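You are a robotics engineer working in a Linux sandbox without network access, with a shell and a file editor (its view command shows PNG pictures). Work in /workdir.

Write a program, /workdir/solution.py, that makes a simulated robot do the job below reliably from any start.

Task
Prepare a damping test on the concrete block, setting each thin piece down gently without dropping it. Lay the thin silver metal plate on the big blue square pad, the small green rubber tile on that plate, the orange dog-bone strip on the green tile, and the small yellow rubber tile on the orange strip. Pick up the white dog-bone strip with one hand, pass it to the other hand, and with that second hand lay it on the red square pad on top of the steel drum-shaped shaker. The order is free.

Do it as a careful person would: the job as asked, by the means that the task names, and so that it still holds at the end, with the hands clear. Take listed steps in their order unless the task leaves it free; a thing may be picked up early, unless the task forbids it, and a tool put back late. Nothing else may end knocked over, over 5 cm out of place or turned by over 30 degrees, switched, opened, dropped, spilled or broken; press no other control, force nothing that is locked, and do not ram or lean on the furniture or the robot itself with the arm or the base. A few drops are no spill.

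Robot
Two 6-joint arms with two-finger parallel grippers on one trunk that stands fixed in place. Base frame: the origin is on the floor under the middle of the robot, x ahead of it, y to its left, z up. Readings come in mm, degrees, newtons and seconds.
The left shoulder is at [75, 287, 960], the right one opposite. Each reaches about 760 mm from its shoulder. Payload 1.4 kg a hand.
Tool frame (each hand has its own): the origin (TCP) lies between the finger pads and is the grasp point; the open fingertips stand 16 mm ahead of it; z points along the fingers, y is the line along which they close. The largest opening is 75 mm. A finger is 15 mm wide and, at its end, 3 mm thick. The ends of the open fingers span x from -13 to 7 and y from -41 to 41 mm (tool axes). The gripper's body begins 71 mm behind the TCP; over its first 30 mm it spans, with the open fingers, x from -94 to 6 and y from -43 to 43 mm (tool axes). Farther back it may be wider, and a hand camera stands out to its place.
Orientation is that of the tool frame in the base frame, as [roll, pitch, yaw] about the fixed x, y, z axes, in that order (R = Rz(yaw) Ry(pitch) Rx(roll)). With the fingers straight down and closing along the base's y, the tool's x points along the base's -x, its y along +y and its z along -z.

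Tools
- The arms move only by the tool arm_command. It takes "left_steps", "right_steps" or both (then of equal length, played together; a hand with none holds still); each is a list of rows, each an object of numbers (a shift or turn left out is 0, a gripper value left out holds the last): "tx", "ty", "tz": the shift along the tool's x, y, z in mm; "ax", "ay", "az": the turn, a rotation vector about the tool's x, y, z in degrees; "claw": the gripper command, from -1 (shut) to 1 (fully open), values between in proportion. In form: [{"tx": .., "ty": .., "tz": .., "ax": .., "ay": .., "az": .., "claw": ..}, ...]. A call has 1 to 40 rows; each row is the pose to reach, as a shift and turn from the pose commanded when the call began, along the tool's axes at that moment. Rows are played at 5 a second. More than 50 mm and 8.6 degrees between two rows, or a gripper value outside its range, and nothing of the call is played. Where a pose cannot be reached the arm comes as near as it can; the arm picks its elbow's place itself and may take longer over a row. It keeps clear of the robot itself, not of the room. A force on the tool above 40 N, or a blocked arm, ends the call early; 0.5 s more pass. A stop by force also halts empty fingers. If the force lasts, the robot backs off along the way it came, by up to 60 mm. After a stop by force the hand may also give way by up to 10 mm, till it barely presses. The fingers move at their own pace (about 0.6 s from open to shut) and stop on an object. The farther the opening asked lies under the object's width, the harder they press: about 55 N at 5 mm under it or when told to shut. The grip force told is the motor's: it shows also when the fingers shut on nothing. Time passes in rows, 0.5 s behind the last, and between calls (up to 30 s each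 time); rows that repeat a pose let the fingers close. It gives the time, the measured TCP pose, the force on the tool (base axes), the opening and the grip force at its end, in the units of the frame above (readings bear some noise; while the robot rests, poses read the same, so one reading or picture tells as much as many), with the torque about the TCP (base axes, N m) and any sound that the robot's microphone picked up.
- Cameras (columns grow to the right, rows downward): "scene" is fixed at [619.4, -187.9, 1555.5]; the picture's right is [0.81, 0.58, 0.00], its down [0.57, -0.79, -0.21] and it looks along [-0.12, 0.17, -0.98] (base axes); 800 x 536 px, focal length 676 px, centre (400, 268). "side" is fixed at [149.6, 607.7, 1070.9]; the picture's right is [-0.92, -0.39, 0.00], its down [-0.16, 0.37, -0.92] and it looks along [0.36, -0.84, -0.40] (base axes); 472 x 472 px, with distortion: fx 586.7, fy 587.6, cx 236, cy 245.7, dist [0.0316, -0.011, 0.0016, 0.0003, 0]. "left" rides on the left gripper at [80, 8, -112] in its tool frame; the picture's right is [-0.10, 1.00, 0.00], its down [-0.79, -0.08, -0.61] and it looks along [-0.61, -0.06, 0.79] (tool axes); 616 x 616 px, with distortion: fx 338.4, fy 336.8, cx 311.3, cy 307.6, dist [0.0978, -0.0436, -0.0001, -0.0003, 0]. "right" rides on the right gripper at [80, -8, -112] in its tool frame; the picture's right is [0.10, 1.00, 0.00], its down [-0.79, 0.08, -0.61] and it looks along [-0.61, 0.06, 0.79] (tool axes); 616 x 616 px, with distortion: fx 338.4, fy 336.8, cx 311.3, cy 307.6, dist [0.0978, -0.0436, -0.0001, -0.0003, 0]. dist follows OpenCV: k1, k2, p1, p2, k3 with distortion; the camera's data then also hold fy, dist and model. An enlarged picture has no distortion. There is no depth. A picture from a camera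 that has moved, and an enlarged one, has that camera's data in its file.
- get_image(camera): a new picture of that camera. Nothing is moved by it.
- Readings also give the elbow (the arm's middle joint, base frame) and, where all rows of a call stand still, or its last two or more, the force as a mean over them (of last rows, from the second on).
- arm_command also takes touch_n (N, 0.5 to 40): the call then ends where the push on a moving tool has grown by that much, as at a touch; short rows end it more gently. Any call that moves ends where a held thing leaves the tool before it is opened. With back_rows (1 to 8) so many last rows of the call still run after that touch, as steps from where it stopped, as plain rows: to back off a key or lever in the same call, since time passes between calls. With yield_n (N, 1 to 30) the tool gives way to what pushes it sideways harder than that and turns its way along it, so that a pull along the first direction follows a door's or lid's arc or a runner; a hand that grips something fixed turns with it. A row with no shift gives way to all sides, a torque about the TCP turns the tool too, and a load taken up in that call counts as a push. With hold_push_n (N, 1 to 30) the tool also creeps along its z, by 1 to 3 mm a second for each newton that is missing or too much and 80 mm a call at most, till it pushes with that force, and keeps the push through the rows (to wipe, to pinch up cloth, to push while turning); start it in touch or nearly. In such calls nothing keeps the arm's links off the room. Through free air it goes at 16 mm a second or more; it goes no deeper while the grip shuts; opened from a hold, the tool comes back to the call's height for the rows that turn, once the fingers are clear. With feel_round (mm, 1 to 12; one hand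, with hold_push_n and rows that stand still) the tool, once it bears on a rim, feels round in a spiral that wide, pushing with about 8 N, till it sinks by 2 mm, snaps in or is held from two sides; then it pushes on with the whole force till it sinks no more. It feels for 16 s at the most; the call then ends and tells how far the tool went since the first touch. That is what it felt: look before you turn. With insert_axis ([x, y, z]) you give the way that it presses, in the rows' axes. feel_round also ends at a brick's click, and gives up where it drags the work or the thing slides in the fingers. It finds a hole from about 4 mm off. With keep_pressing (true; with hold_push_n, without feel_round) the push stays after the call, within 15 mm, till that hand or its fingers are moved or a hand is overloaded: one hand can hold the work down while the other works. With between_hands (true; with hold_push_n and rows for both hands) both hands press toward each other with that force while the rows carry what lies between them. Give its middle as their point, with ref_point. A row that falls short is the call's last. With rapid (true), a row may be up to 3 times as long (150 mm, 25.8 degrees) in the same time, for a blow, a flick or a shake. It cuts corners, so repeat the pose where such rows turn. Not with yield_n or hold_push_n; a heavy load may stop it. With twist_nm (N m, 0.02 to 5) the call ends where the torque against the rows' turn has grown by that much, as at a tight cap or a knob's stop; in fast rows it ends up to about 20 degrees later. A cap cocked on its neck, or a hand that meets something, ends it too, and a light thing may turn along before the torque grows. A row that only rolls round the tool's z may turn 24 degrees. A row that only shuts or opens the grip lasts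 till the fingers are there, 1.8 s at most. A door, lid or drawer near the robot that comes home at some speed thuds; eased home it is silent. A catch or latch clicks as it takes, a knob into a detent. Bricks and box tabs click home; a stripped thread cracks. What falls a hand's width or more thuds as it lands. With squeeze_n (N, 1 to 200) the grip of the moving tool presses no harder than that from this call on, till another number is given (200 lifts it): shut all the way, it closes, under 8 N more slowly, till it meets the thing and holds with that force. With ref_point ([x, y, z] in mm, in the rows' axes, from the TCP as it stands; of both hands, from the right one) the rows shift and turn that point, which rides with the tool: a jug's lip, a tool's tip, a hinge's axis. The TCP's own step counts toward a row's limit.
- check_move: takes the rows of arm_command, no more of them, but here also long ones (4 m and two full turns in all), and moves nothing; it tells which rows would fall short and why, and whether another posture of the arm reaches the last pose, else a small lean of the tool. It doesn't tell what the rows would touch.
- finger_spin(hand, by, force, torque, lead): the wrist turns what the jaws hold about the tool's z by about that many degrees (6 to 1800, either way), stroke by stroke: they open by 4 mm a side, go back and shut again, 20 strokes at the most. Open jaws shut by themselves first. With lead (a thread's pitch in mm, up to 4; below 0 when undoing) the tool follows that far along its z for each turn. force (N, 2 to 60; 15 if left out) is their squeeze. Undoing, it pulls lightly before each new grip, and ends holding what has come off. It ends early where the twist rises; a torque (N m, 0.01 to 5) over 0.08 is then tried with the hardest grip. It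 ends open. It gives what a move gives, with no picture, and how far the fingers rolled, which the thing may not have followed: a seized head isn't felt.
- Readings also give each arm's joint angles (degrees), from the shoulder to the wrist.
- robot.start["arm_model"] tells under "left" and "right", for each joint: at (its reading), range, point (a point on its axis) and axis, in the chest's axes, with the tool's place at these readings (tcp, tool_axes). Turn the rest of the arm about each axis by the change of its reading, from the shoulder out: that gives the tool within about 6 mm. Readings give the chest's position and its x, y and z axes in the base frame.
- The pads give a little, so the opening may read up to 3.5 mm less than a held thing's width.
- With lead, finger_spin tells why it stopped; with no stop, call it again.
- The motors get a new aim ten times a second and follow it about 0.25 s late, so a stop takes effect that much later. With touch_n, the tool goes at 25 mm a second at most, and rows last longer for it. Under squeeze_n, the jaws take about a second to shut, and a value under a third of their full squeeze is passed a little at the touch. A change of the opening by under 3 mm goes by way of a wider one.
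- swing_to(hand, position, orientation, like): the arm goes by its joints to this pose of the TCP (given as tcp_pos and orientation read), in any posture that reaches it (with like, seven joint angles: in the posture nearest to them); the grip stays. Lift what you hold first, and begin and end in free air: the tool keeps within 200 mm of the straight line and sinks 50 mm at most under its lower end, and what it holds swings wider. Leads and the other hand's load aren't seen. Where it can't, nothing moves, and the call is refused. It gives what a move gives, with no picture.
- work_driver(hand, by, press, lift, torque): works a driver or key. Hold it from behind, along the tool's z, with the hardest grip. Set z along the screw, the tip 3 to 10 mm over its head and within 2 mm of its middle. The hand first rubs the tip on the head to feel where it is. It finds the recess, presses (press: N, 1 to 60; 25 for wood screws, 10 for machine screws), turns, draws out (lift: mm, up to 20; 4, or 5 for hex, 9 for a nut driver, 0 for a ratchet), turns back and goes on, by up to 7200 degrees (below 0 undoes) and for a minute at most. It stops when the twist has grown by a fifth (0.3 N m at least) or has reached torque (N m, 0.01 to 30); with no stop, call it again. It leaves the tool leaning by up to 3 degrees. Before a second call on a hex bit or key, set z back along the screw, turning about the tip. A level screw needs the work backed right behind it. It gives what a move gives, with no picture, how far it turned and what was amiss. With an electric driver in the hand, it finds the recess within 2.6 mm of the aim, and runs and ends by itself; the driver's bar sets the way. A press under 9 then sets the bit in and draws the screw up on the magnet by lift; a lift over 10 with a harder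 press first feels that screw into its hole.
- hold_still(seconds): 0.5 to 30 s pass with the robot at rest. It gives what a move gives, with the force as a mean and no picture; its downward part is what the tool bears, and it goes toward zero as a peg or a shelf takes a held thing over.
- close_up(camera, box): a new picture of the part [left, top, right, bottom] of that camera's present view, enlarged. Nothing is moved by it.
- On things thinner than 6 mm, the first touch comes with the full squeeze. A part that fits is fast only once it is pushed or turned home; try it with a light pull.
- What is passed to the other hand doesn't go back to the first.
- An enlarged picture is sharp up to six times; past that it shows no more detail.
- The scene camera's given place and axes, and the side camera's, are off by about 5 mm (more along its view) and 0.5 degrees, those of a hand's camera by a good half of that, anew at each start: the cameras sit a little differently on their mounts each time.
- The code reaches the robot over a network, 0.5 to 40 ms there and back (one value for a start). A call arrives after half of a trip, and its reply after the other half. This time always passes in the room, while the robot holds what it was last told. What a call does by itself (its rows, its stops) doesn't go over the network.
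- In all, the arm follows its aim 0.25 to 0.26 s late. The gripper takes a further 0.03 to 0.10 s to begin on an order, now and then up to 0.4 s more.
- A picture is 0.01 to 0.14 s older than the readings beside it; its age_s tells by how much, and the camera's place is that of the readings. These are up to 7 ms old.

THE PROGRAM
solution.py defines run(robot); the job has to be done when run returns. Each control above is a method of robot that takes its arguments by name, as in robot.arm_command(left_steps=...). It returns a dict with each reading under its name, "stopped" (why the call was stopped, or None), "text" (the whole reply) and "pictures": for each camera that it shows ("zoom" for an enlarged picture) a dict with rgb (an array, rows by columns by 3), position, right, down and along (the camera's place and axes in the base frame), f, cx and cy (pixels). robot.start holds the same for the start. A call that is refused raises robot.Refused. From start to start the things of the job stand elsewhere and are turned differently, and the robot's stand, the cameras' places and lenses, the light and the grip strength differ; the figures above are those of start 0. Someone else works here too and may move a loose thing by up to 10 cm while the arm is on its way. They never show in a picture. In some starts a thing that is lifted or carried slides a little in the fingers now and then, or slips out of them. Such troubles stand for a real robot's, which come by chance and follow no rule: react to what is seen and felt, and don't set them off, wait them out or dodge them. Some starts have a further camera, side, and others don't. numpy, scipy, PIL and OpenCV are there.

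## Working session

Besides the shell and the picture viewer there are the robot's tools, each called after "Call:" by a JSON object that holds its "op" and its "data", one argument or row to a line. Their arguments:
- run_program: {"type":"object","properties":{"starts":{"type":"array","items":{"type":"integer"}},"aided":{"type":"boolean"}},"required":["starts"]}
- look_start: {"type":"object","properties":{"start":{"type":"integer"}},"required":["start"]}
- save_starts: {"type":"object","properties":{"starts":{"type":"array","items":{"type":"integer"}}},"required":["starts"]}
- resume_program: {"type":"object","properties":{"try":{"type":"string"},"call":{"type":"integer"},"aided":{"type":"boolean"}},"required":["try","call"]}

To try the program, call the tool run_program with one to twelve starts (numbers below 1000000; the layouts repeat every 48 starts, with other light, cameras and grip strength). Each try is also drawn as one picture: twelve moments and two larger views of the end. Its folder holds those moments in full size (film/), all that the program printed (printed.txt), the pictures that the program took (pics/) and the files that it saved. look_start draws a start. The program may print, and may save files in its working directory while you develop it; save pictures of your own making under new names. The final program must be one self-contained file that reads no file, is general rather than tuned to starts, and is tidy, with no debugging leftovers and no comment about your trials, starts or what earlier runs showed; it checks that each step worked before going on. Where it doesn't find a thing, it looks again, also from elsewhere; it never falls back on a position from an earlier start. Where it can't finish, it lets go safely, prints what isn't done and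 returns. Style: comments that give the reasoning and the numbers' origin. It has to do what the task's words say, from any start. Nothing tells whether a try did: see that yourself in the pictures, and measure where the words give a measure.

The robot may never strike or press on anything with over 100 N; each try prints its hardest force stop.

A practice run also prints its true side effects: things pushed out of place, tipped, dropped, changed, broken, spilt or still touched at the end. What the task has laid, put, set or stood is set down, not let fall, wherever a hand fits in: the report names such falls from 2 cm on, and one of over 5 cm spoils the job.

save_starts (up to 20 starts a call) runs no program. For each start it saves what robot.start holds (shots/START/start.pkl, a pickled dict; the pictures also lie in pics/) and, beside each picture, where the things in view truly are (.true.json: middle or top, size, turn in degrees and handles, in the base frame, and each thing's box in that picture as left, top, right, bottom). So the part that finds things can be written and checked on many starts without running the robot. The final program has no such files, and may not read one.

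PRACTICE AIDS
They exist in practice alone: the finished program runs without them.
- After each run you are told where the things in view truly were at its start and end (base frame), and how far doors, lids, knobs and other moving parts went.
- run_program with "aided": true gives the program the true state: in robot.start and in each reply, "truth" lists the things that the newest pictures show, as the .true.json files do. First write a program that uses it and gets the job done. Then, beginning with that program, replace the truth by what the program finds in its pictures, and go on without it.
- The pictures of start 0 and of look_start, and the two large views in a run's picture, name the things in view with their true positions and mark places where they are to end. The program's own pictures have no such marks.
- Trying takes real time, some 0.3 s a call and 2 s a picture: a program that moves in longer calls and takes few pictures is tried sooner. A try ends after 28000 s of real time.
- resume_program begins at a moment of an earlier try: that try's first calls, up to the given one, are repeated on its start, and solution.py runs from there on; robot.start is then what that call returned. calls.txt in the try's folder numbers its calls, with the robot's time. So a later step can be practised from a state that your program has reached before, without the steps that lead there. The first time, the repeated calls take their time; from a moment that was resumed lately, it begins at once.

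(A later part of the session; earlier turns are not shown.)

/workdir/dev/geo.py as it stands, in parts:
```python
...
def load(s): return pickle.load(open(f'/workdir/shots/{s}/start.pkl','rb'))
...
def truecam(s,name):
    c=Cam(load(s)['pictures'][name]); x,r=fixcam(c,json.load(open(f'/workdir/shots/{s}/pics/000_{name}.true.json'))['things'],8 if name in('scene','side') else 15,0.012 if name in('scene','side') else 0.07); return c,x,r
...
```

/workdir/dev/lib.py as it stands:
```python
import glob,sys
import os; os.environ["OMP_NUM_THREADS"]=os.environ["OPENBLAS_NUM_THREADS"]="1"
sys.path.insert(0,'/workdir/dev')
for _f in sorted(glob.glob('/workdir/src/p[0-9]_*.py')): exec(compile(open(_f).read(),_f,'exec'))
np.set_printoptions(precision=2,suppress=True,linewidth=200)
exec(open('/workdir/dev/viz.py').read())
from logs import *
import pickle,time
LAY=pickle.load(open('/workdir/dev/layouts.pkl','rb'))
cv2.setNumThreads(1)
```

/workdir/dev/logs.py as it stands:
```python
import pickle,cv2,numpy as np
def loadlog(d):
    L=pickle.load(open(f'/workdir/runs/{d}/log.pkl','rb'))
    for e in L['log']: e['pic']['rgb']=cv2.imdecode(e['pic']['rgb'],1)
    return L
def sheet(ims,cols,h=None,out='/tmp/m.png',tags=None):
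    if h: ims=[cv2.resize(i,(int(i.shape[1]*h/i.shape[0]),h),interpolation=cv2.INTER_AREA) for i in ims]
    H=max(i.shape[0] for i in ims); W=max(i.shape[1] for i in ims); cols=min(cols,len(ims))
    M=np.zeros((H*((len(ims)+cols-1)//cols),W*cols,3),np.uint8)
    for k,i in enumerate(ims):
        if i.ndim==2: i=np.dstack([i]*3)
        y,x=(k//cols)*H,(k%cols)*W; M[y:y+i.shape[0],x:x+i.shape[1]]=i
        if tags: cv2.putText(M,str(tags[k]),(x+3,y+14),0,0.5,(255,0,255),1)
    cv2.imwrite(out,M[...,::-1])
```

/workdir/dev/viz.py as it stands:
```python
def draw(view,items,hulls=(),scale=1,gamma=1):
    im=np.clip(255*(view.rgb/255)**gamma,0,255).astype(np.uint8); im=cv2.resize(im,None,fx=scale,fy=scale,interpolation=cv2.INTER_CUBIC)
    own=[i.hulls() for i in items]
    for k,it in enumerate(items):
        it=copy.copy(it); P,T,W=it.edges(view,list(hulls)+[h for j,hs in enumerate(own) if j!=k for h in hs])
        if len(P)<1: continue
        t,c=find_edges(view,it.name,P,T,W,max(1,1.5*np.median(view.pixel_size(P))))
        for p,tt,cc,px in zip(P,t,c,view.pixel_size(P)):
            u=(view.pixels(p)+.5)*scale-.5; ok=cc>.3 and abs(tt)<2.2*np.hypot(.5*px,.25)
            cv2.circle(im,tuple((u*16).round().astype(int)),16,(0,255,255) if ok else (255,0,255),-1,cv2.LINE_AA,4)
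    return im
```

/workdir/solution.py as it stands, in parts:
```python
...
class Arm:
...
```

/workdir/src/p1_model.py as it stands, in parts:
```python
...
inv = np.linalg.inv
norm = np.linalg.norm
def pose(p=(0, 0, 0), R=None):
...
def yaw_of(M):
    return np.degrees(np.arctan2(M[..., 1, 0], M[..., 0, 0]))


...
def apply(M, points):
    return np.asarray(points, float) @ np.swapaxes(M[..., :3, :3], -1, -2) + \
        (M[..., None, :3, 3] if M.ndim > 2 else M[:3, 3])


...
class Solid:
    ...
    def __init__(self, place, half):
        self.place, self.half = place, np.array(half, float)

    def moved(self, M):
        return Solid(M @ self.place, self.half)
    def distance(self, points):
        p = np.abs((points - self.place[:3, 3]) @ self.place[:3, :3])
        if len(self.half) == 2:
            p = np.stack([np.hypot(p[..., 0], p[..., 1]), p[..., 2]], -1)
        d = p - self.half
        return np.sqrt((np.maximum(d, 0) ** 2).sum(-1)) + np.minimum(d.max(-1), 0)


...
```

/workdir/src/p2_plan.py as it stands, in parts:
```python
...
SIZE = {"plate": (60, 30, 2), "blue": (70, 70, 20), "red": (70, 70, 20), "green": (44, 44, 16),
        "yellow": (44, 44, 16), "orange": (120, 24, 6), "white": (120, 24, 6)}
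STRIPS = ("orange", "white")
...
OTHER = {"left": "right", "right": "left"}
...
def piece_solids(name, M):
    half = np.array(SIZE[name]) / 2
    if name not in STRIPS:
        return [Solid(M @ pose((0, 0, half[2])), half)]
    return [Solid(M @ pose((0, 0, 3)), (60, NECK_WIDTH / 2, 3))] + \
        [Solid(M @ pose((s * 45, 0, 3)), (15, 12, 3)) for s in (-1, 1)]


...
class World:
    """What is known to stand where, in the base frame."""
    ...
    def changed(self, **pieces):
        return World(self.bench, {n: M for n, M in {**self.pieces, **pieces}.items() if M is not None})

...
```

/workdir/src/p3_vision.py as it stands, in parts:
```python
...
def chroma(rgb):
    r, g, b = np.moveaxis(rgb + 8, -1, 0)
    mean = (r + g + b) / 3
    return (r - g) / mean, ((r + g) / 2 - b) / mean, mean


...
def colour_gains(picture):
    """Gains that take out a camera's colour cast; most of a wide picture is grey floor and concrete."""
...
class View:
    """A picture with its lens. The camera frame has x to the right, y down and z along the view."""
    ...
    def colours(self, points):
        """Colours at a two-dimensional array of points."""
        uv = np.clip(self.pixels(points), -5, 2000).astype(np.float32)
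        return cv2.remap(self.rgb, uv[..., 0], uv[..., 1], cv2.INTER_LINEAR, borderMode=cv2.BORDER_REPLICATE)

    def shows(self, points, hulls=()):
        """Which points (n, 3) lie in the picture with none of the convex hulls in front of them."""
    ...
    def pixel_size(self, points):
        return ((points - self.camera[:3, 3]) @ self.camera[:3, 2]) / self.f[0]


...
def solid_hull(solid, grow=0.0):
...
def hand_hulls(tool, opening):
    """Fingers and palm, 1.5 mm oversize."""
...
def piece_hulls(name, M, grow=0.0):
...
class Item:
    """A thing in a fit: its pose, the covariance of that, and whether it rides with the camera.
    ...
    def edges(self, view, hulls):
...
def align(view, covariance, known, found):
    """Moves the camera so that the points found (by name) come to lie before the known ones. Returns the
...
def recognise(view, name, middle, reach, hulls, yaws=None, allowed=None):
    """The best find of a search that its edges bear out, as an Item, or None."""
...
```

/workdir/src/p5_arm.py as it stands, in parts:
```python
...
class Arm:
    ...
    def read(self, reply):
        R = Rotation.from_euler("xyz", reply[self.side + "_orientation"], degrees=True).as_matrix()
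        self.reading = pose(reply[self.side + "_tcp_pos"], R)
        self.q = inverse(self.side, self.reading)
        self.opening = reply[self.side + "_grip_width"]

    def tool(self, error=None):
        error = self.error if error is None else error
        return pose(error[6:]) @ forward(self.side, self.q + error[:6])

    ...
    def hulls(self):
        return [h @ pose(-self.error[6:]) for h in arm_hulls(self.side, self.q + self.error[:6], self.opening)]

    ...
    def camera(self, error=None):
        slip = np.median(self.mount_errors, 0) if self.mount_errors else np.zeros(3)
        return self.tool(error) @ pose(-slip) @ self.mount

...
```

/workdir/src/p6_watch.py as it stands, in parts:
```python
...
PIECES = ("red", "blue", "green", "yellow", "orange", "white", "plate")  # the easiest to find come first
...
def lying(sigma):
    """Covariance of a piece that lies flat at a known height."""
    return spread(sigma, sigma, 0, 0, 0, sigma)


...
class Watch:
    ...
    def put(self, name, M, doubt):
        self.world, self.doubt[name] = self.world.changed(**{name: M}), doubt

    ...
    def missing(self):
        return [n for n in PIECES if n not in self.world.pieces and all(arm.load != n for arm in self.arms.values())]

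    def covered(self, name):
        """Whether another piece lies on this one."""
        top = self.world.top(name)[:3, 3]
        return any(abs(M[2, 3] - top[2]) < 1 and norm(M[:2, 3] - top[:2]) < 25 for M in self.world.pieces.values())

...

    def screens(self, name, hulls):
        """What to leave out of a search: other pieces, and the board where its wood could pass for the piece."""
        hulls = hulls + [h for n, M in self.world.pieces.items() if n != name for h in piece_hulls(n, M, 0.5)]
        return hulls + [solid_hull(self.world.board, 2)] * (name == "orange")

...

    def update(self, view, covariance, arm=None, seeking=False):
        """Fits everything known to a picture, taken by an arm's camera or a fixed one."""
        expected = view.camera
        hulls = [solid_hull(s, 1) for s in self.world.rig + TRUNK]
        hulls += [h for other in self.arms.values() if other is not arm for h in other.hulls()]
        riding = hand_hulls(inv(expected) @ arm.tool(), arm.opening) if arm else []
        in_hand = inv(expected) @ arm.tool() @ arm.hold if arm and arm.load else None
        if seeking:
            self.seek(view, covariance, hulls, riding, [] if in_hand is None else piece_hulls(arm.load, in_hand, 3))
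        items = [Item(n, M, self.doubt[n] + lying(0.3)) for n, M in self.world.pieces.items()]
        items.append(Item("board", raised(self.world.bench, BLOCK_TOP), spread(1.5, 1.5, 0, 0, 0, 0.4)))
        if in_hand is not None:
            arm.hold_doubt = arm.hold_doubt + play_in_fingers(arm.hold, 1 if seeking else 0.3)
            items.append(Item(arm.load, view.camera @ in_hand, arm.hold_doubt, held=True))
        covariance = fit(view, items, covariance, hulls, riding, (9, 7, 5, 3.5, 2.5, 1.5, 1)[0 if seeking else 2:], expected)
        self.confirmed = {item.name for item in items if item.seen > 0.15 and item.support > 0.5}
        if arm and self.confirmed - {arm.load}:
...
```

```bash
cd /workdir && python3 - <<'E'
p='src/p1_model.py'; s=open(p).read()
s=s.replace('''        self.place, self.half = place, np.array(half, float)
''','''        self.place, self.half = place, np.array(half, float)
        self.top = place[2, 3] + half[-1]
''')
open(p,'w').write(s)
p='src/p6_watch.py'; s=open(p).read()
a=s.index('    def screens('); b=s.index('    def update(')
s=s[:a]+'''    def others(self, name):
        return [h for n, M in self.world.pieces.items() if n != name for h in piece_hulls(n, M, 0.5)]

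    def find(self, view, name, hulls):
        """Searches for a piece on the block, the board and the other pieces."""
        world = self.world.changed(**{name: None})
        grounds = [world.block, world.board] + [piece_solids(n, M)[0] for n, M in world.pieces.items()]
        middle, reach = self.last_seen.get(name, world.bench[:3, 3]), 150 if name in self.last_seen else 340
        finds = []
        for ground in grounds if name in self.last_seen else grounds[:2]:
            centre, span = (middle, reach) if ground is world.block else (ground.place[:3, 3], norm(ground.half[:2]))
            if norm(centre[:2] - middle[:2]) > reach + span:
                continue

            def allowed(points):
                """The middle must be borne up, and nothing else may stand where the piece would be."""
                free = [s.distance(points + (0, 0, 1)) for s in grounds + world.rig if s.top > ground.top + 1]
                return (ground.distance(points) < 12) & (np.min(free, 0) > SIZE[name][1] / 2 - 14)

            # Wood could pass for the orange strip, and its grain for the edges of the others.
            board = [solid_hull(world.board, 2)] * (ground is world.block or name == "orange")
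            finds.append(recognise(view, name, (*centre[:2], ground.top), min(span, 340 if ground is world.block else 180),
                                   hulls + self.others(name) + board, allowed=allowed))
        return max(filter(None, finds), key=lambda item: item.quality, default=None)

    def sight(self, view, name, hulls):
        """The share of a piece's edges that a picture should show, if it is near enough to tell."""
        item = Item(name, self.world.pieces[name], None)
        item.edges(view, hulls + self.others(name))
        return item.seen * (view.pixel_size(item.pose[:3, 3]) < 2.6)

    def seek(self, view, covariance, hulls, riding):
        """Puts the camera roughly right by the pieces that lie where they did, and searches for the others."""
        hiding = hulls + [h @ inv(view.camera) for h in riding]
        due = {n: M for n, M in self.world.pieces.items() if self.sight(view, n, hiding) > 0.35}
        found = {}
        for name, M in due.items():
            item = recognise(view, name, M[:3, 3], 30 + norm(M[:3, 3] - view.camera[:3, 3]) / 12,
                             hiding + [solid_hull(self.world.board, 2)] * (name == "orange"), yaw_of(M) + np.arange(-12, 13, 6))
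            if item:
                found[name] = item.pose[:3, 3]
        settled = align(view, covariance, {n: M[:3, 3] for n, M in due.items()}, found)
        hiding = hulls + [h @ inv(view.camera) for h in riding]
        for name in PIECES:
            if name in self.missing() or name in due and name not in settled and not self.covered(name):
                if name in due:
                    self.last_seen[name] = due[name][:3, 3]
                item = self.find(view, name, hiding)
                if item:
                    self.put(name, item.pose, lying(6))
        for name in self.world.pieces:
            self.doubt[name] = self.doubt[name] + lying(2)

'''+s[b:]
s=s.replace("self.seek(view, covariance, hulls, riding, [] if in_hand is None else piece_hulls(arm.load, in_hand, 3))","self.seek(view, covariance, hulls, riding + ([] if in_hand is None else piece_hulls(arm.load, in_hand, 3)))")
open(p,'w').write(s)
E
cd dev && python3 t_watch.py 0 1 2 5
```

```text
 0 d[-2. -5.] b[0. 7. 0.] re 2.3  bl 1.0  gr 1.4  ye 1.4  or ---  wh 1.9  pl 0.3  |l bbgopwy |r bbgopwy 
    d[-3. -2.] b[0. 6. 0.] re 2.3  bl 0.6  gr 0.0  ye 0.5  or 0.3  wh92.0! pl 1.1  [ 0.1  0.3  0.3  0.6 -0.1 -1.1 -0.7 -0.9 -0.3] [ 0.   0.2  0.3  1.6 -1.4 -0.7  0.7  0.9  0.3] 7.6 5.6
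 1 d[3. 6.] b[-1.  3.  0.] re 1.2  bl 0.0  gr 0.5  ye 0.6  or 1.6  wh 0.5  pl 0.5  |l bbgopwy |r bbpy 
    d[3. 4.] b[-0.  2.  0.] re 1.5  bl 0.5  gr 0.4  ye 0.7  or 0.5  wh 0.8  pl 1.7  [ 0.6 -0.4 -0.3 -0.3 -1.2 -1.8 -0.9  2.3  0.5] [-0.3 -0.1 -0.2 -0.2  1.8  1.4  0.9 -2.3  0.3] 8.5 2.9
 2 d[-2. -2.] b[-2. -1. -1.] re 1.3  bl 0.7  gr 1.9  ye ---  or 1.2  wh 1.9  pl 1.9  |l bbgopw |r bbgp 
    d[ 3. -1.] b[-2. -1. -1.] re 1.1  bl 1.0  gr 1.1  ye ---  or 1.4  wh 1.3  pl 2.8  [-0.3 -0.2 -0.1  0.3  1.   1.7  3.1  4.8  0.3] [-0.4 -0.3 -0.2 -0.2 -1.5 -0.3 -3.1 -4.8  0.3] 7.5 4.4
 5 d[-10.   1.] b[-0.  4. -2.] re 2.8  bl 0.5  gr 0.4  ye 0.6  or 0.4  wh 0.5  pl 0.6  |l bbgopwy |r bbgopwy 
    d[-4.  4.] b[-0.  2. -1.] re 2.9  bl 1.2  gr 1.1  ye 0.4  or 1.0  wh 0.0  pl 1.3  [-0.4  0.1  0.3  3.1  1.   0.9  3.1  0.5  1.2] [-0.1 -0.3  0.1 -0.4  1.9  1.1 -3.1 -0.5 -0.8] 7.8 4.9
```

View /tmp/m.png

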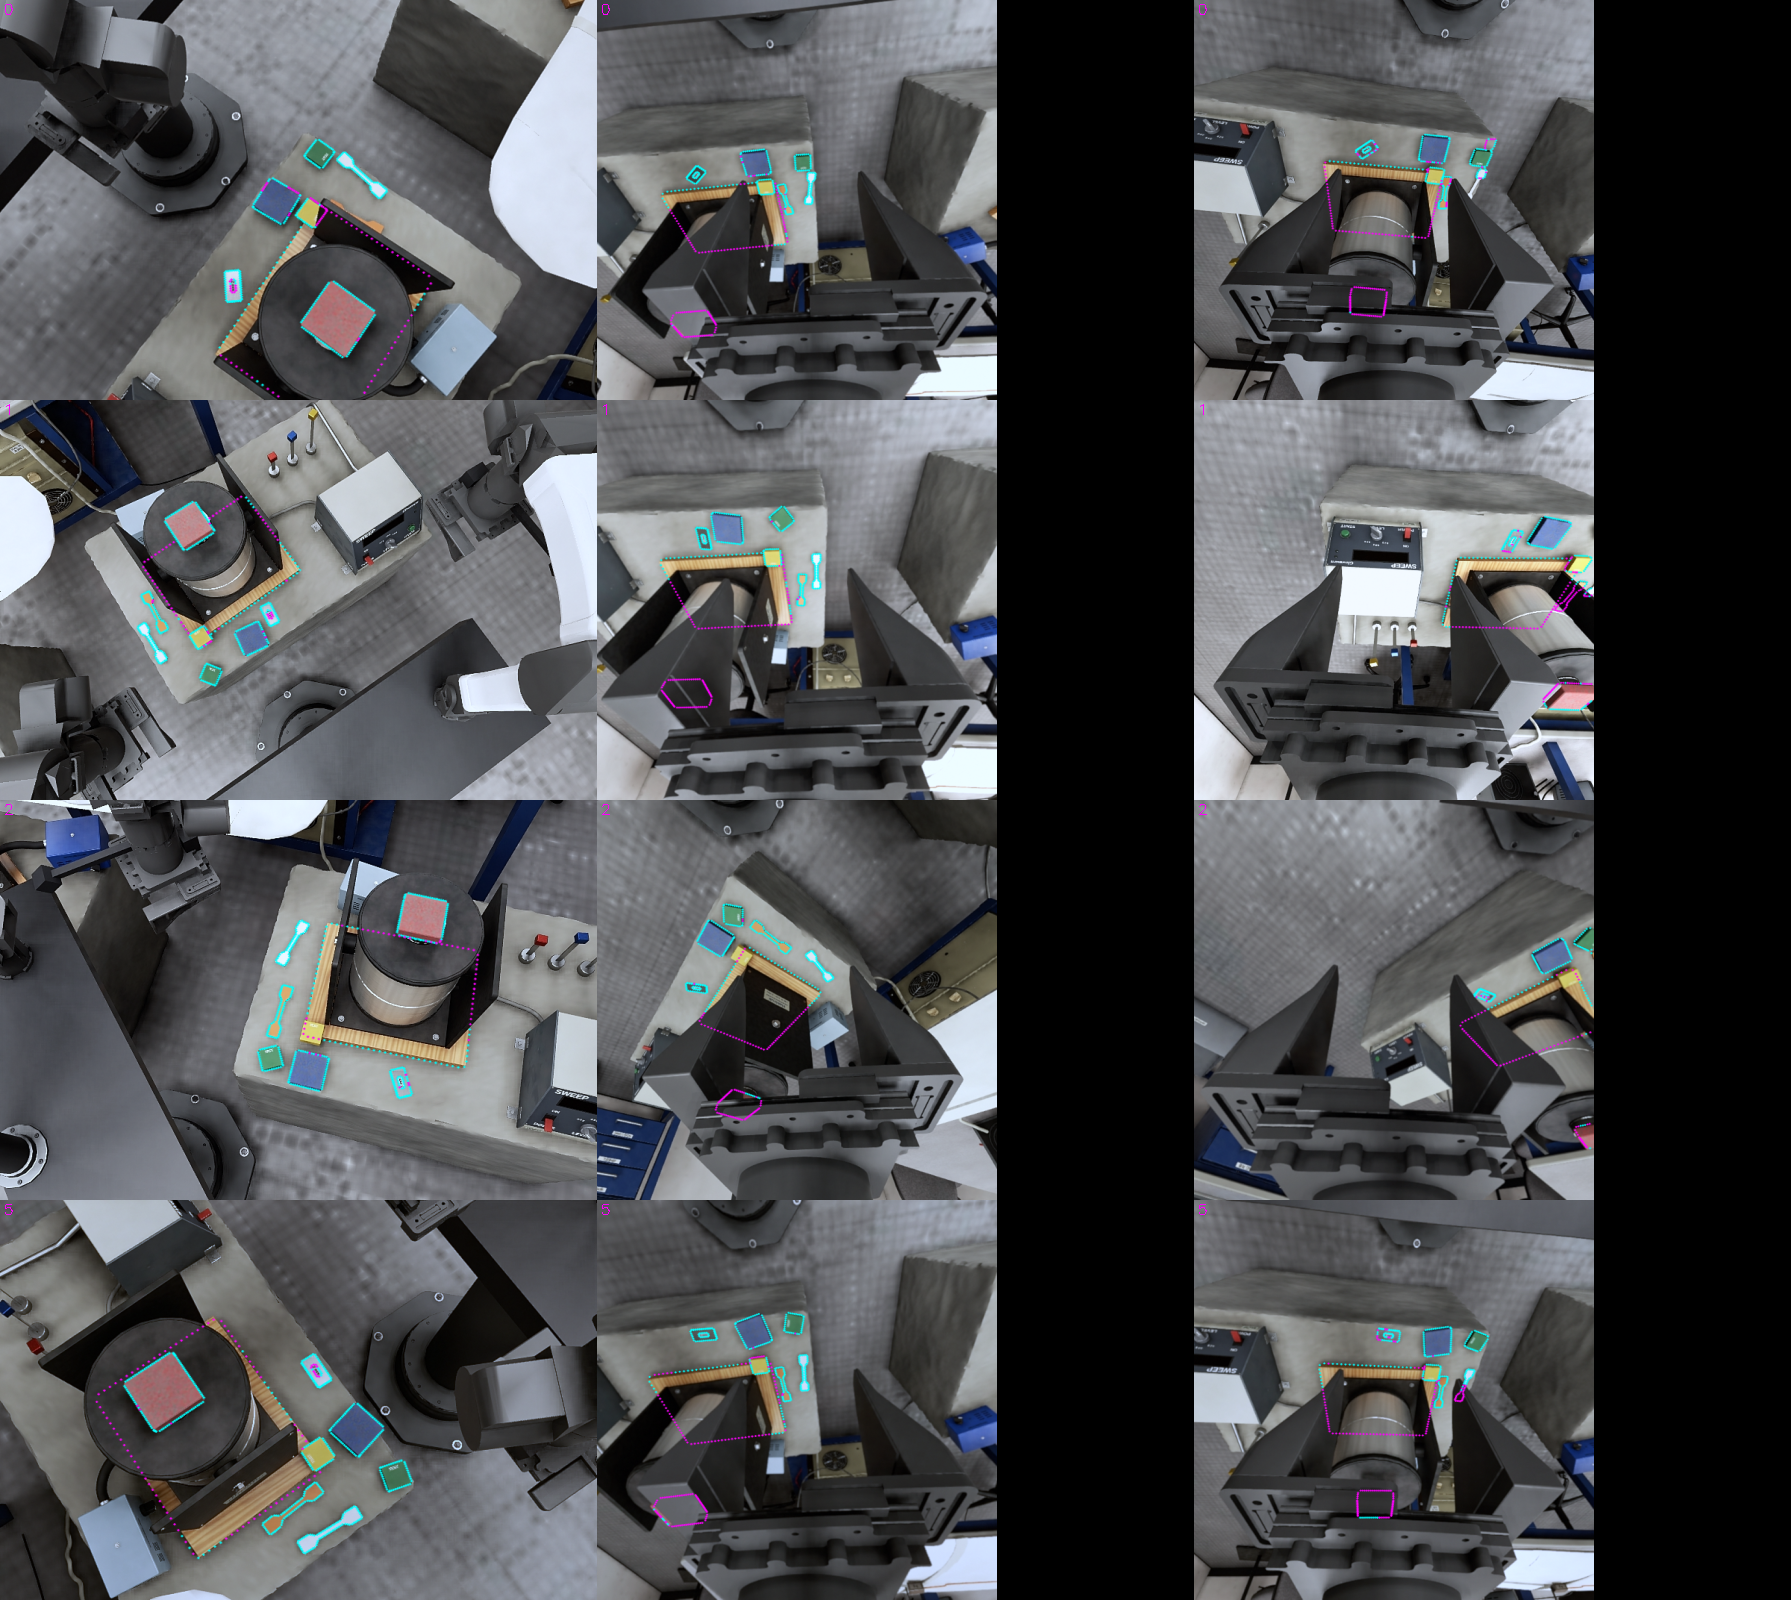

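```bash
cd /workdir/dev && cat > /tmp/y.py <<'E'
import sys; sys.path.insert(0,'/workdir/dev')
from lib import *
import geo
ims=[]
for s in range(0,60):
    st=geo.load(s); B,P=LAY[s%48]; line=f'{s:2d}'
    for cam in('scene','left'):
        v=View(st['pictures'][cam],colour_gains(st['pictures'][cam])); v.camera=geo.truecam(s,cam)[0].T
        rig=[solid_hull(x,1) for x in World(B,{}).rig]
        def col(Pts):
            Pts=Pts[v.shows(Pts,rig)]
            if len(Pts)<3: return '   --   '
            a,b,m=chroma(v.colours(Pts[None])[0]); return 'h%3.0f..%3.0f s%.2f m%3.0f'%(*np.percentile(np.degrees(np.arctan2(b,a)),[10,90]),np.median(np.hypot(a,b)),np.median(m))
        line+=' | '+col(apply(P['yellow'],[(x,y,16) for x in(-12,-6,0,6,12) for y in(-12,-6,0,6,12)]))+'  '+col(apply(B,[(x,y,572) for x in(-128,-122,-116) for y in range(-100,100,8)]))
    print(line)
E
python3 /tmp/y.py
```

```text
 0 | h 84.. 85 s0.57 m168  h 56.. 64 s0.45 m153 | h 85.. 86 s0.58 m175  h-65.. 65 s0.51 m143
 1 | h 84.. 86 s0.54 m176  h 63.. 67 s0.39 m167 | h 86.. 87 s0.51 m194  h 67.. 70 s0.39 m184
 2 | h 86.. 89 s0.49 m194  h 64.. 70 s0.36 m181 | h 88.. 90 s0.48 m184  h 59.. 72 s0.32 m172
 3 | h 82.. 84 s0.62 m150  h 55.. 60 s0.50 m131 | h 84.. 85 s0.65 m150  h 58.. 64 s0.54 m135
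 4 | h 82.. 83 s0.57 m183  h 60.. 64 s0.45 m167 | h 93.. 98 s0.53 m211  h 53.. 91 s0.36 m194
 5 | h 85.. 88 s0.56 m153  h 57.. 63 s0.43 m134 | h 86.. 88 s0.56 m161  h 58.. 66 s0.54 m130
 6 | h 85.. 87 s0.55 m164  h 60.. 65 s0.50 m143 | h 86.. 87 s0.54 m187  h 62.. 68 s0.49 m161
 7 | h 82.. 83 s0.62 m153  h 56.. 62 s0.51 m131 | h 85.. 86 s0.56 m192  h 61.. 67 s0.49 m167
 8 | h 85.. 86 s0.51 m203  h 64.. 67 s0.34 m195 | h 86.. 88 s0.51 m200  h-119.. 68 s0.04 m 79
 9 | h 83.. 85 s0.60 m173  h 55.. 65 s0.36 m169 | h 85.. 87 s0.61 m171  h 58.. 65 s0.53 m144
10 | h 83.. 84 s0.59 m171  h 60.. 67 s0.40 m171 | h 84.. 85 s0.61 m178  h 63.. 68 s0.44 m178
11 | h 81.. 82 s0.62 m163  h 55.. 62 s0.53 m139 | h 83.. 84 s0.61 m188  h-98.. 64 s0.53 m154
12 | h 84.. 85 s0.56 m177  h 61.. 67 s0.35 m175 | h 86.. 87 s0.54 m189  h 65.. 70 s0.40 m176
13 | h 85.. 87 s0.52 m159  h 63.. 67 s0.28 m160 | h 97..101 s0.48 m212  h 66.. 76 s0.36 m198
14 | h 81.. 82 s0.66 m151  h 58.. 64 s0.34 m166 | h 81.. 83 s0.68 m155  h-121.. 72 s0.18 m 41
15 | h 84.. 86 s0.62 m157  h 59.. 64 s0.52 m138 | h 85.. 88 s0.60 m154  h 62.. 68 s0.43 m143
16 | h 85.. 87 s0.52 m195  h 60.. 67 s0.30 m187 | h 92.. 98 s0.48 m219  h 64.. 72 s0.42 m201
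17 | h 84.. 86 s0.62 m162  h 59.. 65 s0.52 m143 | h 86.. 88 s0.56 m174  h 65.. 68 s0.45 m162
18 | h 84.. 85 s0.57 m180  h-121.. 62 s0.07 m135 | h 86.. 87 s0.53 m189  h 58.. 65 s0.53 m150
19 | h 83.. 85 s0.56 m189  h 57.. 63 s0.48 m164 | h 84.. 85 s0.56 m183  h 61.. 66 s0.49 m159
20 | h 86.. 88 s0.45 m196  h 64.. 67 s0.21 m200 | h 87.. 89 s0.45 m211  h 69.. 72 s0.32 m207
21 | h 83.. 85 s0.60 m155  h 57.. 64 s0.41 m150 | h 85.. 86 s0.61 m157  h 61.. 68 s0.49 m147
22 | h 80.. 82 s0.66 m158  h 55.. 59 s0.51 m138 | h 83.. 84 s0.66 m166  h 56.. 60 s0.60 m134
23 | h 86.. 88 s0.55 m178  h 56.. 63 s0.53 m139 | h 89.. 91 s0.43 m192  h 63.. 70 s0.43 m154
24 | h 83.. 85 s0.57 m162  h 58.. 65 s0.43 m152 | h 85.. 87 s0.58 m166  h 62.. 67 s0.48 m150
25 | h 84.. 87 s0.61 m159  h-111.. 62 s0.46 m128 | h 87.. 89 s0.58 m162  h 58.. 66 s0.53 m136
26 | h 85.. 86 s0.54 m176  h 62.. 69 s0.26 m181 | h 86.. 87 s0.57 m157  h 55.. 76 s0.38 m140
27 | h 82.. 84 s0.61 m171  h 58.. 64 s0.33 m175 | h 84.. 85 s0.60 m167  h 62.. 68 s0.45 m157
28 | h 84.. 86 s0.61 m152  h 56.. 62 s0.55 m123 | h 87.. 88 s0.52 m202  h 64.. 70 s0.45 m178
29 | h 85.. 86 s0.51 m171  h 60.. 66 s0.36 m153 | h 87.. 89 s0.50 m173  h 63.. 69 s0.48 m147
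30 | h 82.. 84 s0.59 m169  h 54.. 60 s0.45 m144 | h 84.. 85 s0.60 m166  h 57.. 62 s0.55 m136
31 | h 84.. 86 s0.51 m180  h 64.. 67 s0.34 m173 | h 86.. 88 s0.49 m190  h-122.. 92 s0.03 m 41
32 | h 79.. 84 s0.57 m170  h 56.. 62 s0.31 m168 | h 84.. 85 s0.58 m175  h 58.. 64 s0.55 m142
33 | h 82.. 83 s0.58 m165  h 60.. 62 s0.51 m136 | h 83.. 84 s0.56 m195  h 62.. 66 s0.47 m178
34 | h 82.. 83 s0.62 m168  h 56.. 63 s0.39 m163 | h 84.. 85 s0.59 m176  h 59.. 65 s0.49 m150
35 | h 97..100 s0.55 m215  h 63.. 82 s0.47 m195 | h 82.. 83 s0.67 m150  h-28.. 60 s0.59 m119
36 | h 82.. 83 s0.65 m155  h 56.. 60 s0.55 m131 | h 83.. 84 s0.65 m174  h 58.. 61 s0.57 m148
37 | h 82.. 83 s0.58 m173  h 61.. 64 s0.36 m176 | h 82.. 83 s0.59 m177  h 60.. 66 s0.44 m167
38 | h 83.. 84 s0.53 m188  h 60.. 65 s0.45 m163 |    --        --   
39 | h 84.. 85 s0.57 m153  h 61.. 67 s0.30 m158 | h 87.. 89 s0.56 m187  h-119.. 67 s0.03 m 63
40 | h 83.. 86 s0.60 m157  h 56.. 65 s0.44 m138 | h 87.. 89 s0.52 m168  h 24.. 69 s0.03 m 54
41 | h 82.. 83 s0.60 m175  h 56.. 62 s0.48 m152 | h 83.. 84 s0.60 m182  h 61.. 65 s0.52 m157
42 | h 84.. 86 s0.55 m176  h 63.. 67 s0.37 m171 | h 86.. 87 s0.53 m192  h 66.. 69 s0.40 m187
43 | h 84.. 86 s0.57 m174  h 57.. 62 s0.54 m136 | h 86.. 87 s0.55 m187  h 59.. 65 s0.53 m152
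44 | h 84.. 86 s0.57 m170  h 62.. 67 s0.43 m159 | h 88.. 90 s0.42 m192  h 69.. 72 s0.29 m186
45 | h 83.. 84 s0.57 m157  h 60.. 65 s0.45 m144 | h 84.. 85 s0.56 m145  h 62.. 87 s0.41 m133
46 | h 86.. 88 s0.55 m165  h 61.. 68 s0.44 m148 | h 90.. 96 s0.54 m203  h-96.. 73 s0.03 m 50
47 | h 81.. 83 s0.62 m161  h 56.. 61 s0.47 m146 | h 83.. 84 s0.62 m158  h 60.. 65 s0.52 m141
48 | h 82.. 84 s0.61 m164  h 55.. 61 s0.49 m144 | h 84.. 85 s0.62 m149  h-109.. 62 s0.54 m118
49 | h 83.. 83 s0.58 m157  h 58.. 63 s0.33 m153 | h 84.. 86 s0.58 m174  h 63.. 67 s0.47 m162
50 | h 82.. 83 s0.56 m177  h 59.. 64 s0.41 m164 | h 83.. 84 s0.55 m180  h 64.. 66 s0.44 m170
51 | h 84.. 87 s0.62 m153  h 55.. 60 s0.50 m128 | h 86.. 87 s0.63 m146  h 58.. 64 s0.56 m123
52 | h 85.. 87 s0.46 m199  h 64.. 67 s0.30 m194 | h 87.. 89 s0.46 m212  h 25.. 80 s0.30 m195
53 | h 85.. 87 s0.54 m161  h 59.. 65 s0.44 m144 | h 85.. 87 s0.55 m183  h 59.. 66 s0.50 m154
54 | h 86.. 88 s0.54 m174  h 64.. 69 s0.39 m165 | h 87.. 89 s0.55 m176  h 65.. 70 s0.43 m162
55 | h 83.. 85 s0.58 m170  h 58.. 63 s0.32 m167 | h 84.. 85 s0.60 m181  h 59.. 65 s0.54 m155
56 | h 82.. 83 s0.57 m181  h 61.. 64 s0.38 m178 | h 83.. 84 s0.57 m184  h 64.. 66 s0.45 m173
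57 | h 82.. 83 s0.63 m160  h 55.. 61 s0.54 m134 | h 82.. 83 s0.65 m153  h 57.. 63 s0.55 m132
58 | h 80.. 82 s0.60 m168  h 58.. 63 s0.32 m174 | h 83.. 84 s0.58 m182  h 62.. 67 s0.43 m180
59 | h 86.. 89 s0.54 m186  h 60.. 68 s0.33 m180 | h 89.. 90 s0.51 m197  h 65.. 72 s0.42 m178
```

```bash
cd /workdir/dev && cat > /tmp/y.py <<'E'
import sys; sys.path.insert(0,'/workdir/dev')
from lib import *
import geo
D={n:[] for n in('red','orange','green','blue','white','yellow')}
for s in range(0,60):
    st=geo.load(s); B,P=LAY[s%48]
    class R: start=st
    for cam in('scene','left'):
        v=View(st['pictures'][cam],colour_gains(st['pictures'][cam])); v.camera=geo.truecam(s,cam)[0].T
        rig=[solid_hull(x,8) for x in World(B,{}).rig]+[h for k in OTHER for h in (Arm(R,k).hulls() if k!=cam else hand_hulls(Arm(R,k).tool(),60))]
        for n in D:
            Pts=apply(P[n],[(x,y,SIZE[n][2]) for x in((-52,-48,-44,44,48,52) if n in STRIPS else (-8,0,8)) for y in(-4,0,4)])
            Pts=Pts[v.shows(Pts,rig)]
            if len(Pts)>=6:
                a,b,m=chroma(np.median(v.colours(Pts[None])[0],0)); D[n].append((np.degrees(np.arctan2(b,a))%360,np.hypot(a,b),m))
for n in D: print(n,len(D[n]),'\n',np.percentile(D[n],[0,2,10,50,90,98,100],axis=0).T)
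E
python3 /tmp/y.py
```

```text
red 64 
 [[ 18.6   21.61  22.61  24.41  26.17 191.77 283.88]
 [  0.02   0.11   0.3    0.38   0.43   0.45   0.47]
 [ 19.16  72.45 128.72 143.95 167.6  177.6  221.42]]
orange 117 
 [[ 49.56  49.85  51.76  55.63  61.47  64.06  75.8 ]
 [  0.32   0.38   0.49   0.62   0.71   0.76   0.81]
 [103.08 128.85 138.97 162.25 187.14 200.92 211.29]]
green 120 
 [[168.48 169.6  170.45 171.67 173.31 173.82 174.01]
 [  0.43   0.43   0.45   0.49   0.52   0.53   0.54]
 [ 81.37  88.47  94.04 111.88 137.11 154.45 164.97]]
blue 119 
 [[250.16 250.52 251.22 252.61 253.68 254.83 256.38]
 [  0.32   0.39   0.42   0.45   0.48   0.48   0.49]
 [ 77.02  86.97  99.02 116.46 145.14 163.65 167.56]]
white 119 
 [[219.24 231.15 237.37 243.55 250.63 258.71 262.15]
 [  0.02   0.03   0.05   0.1    0.15   0.17   0.19]
 [192.22 212.8  224.04 244.85 262.94 263.95 264.93]]
yellow 110 
 [[ 80.59  81.74  82.24  84.64  87.39  93.41  97.49]
 [  0.42   0.46   0.51   0.57   0.63   0.66   0.68]
 [144.59 148.9  153.66 173.93 196.83 211.95 219.19]]
```

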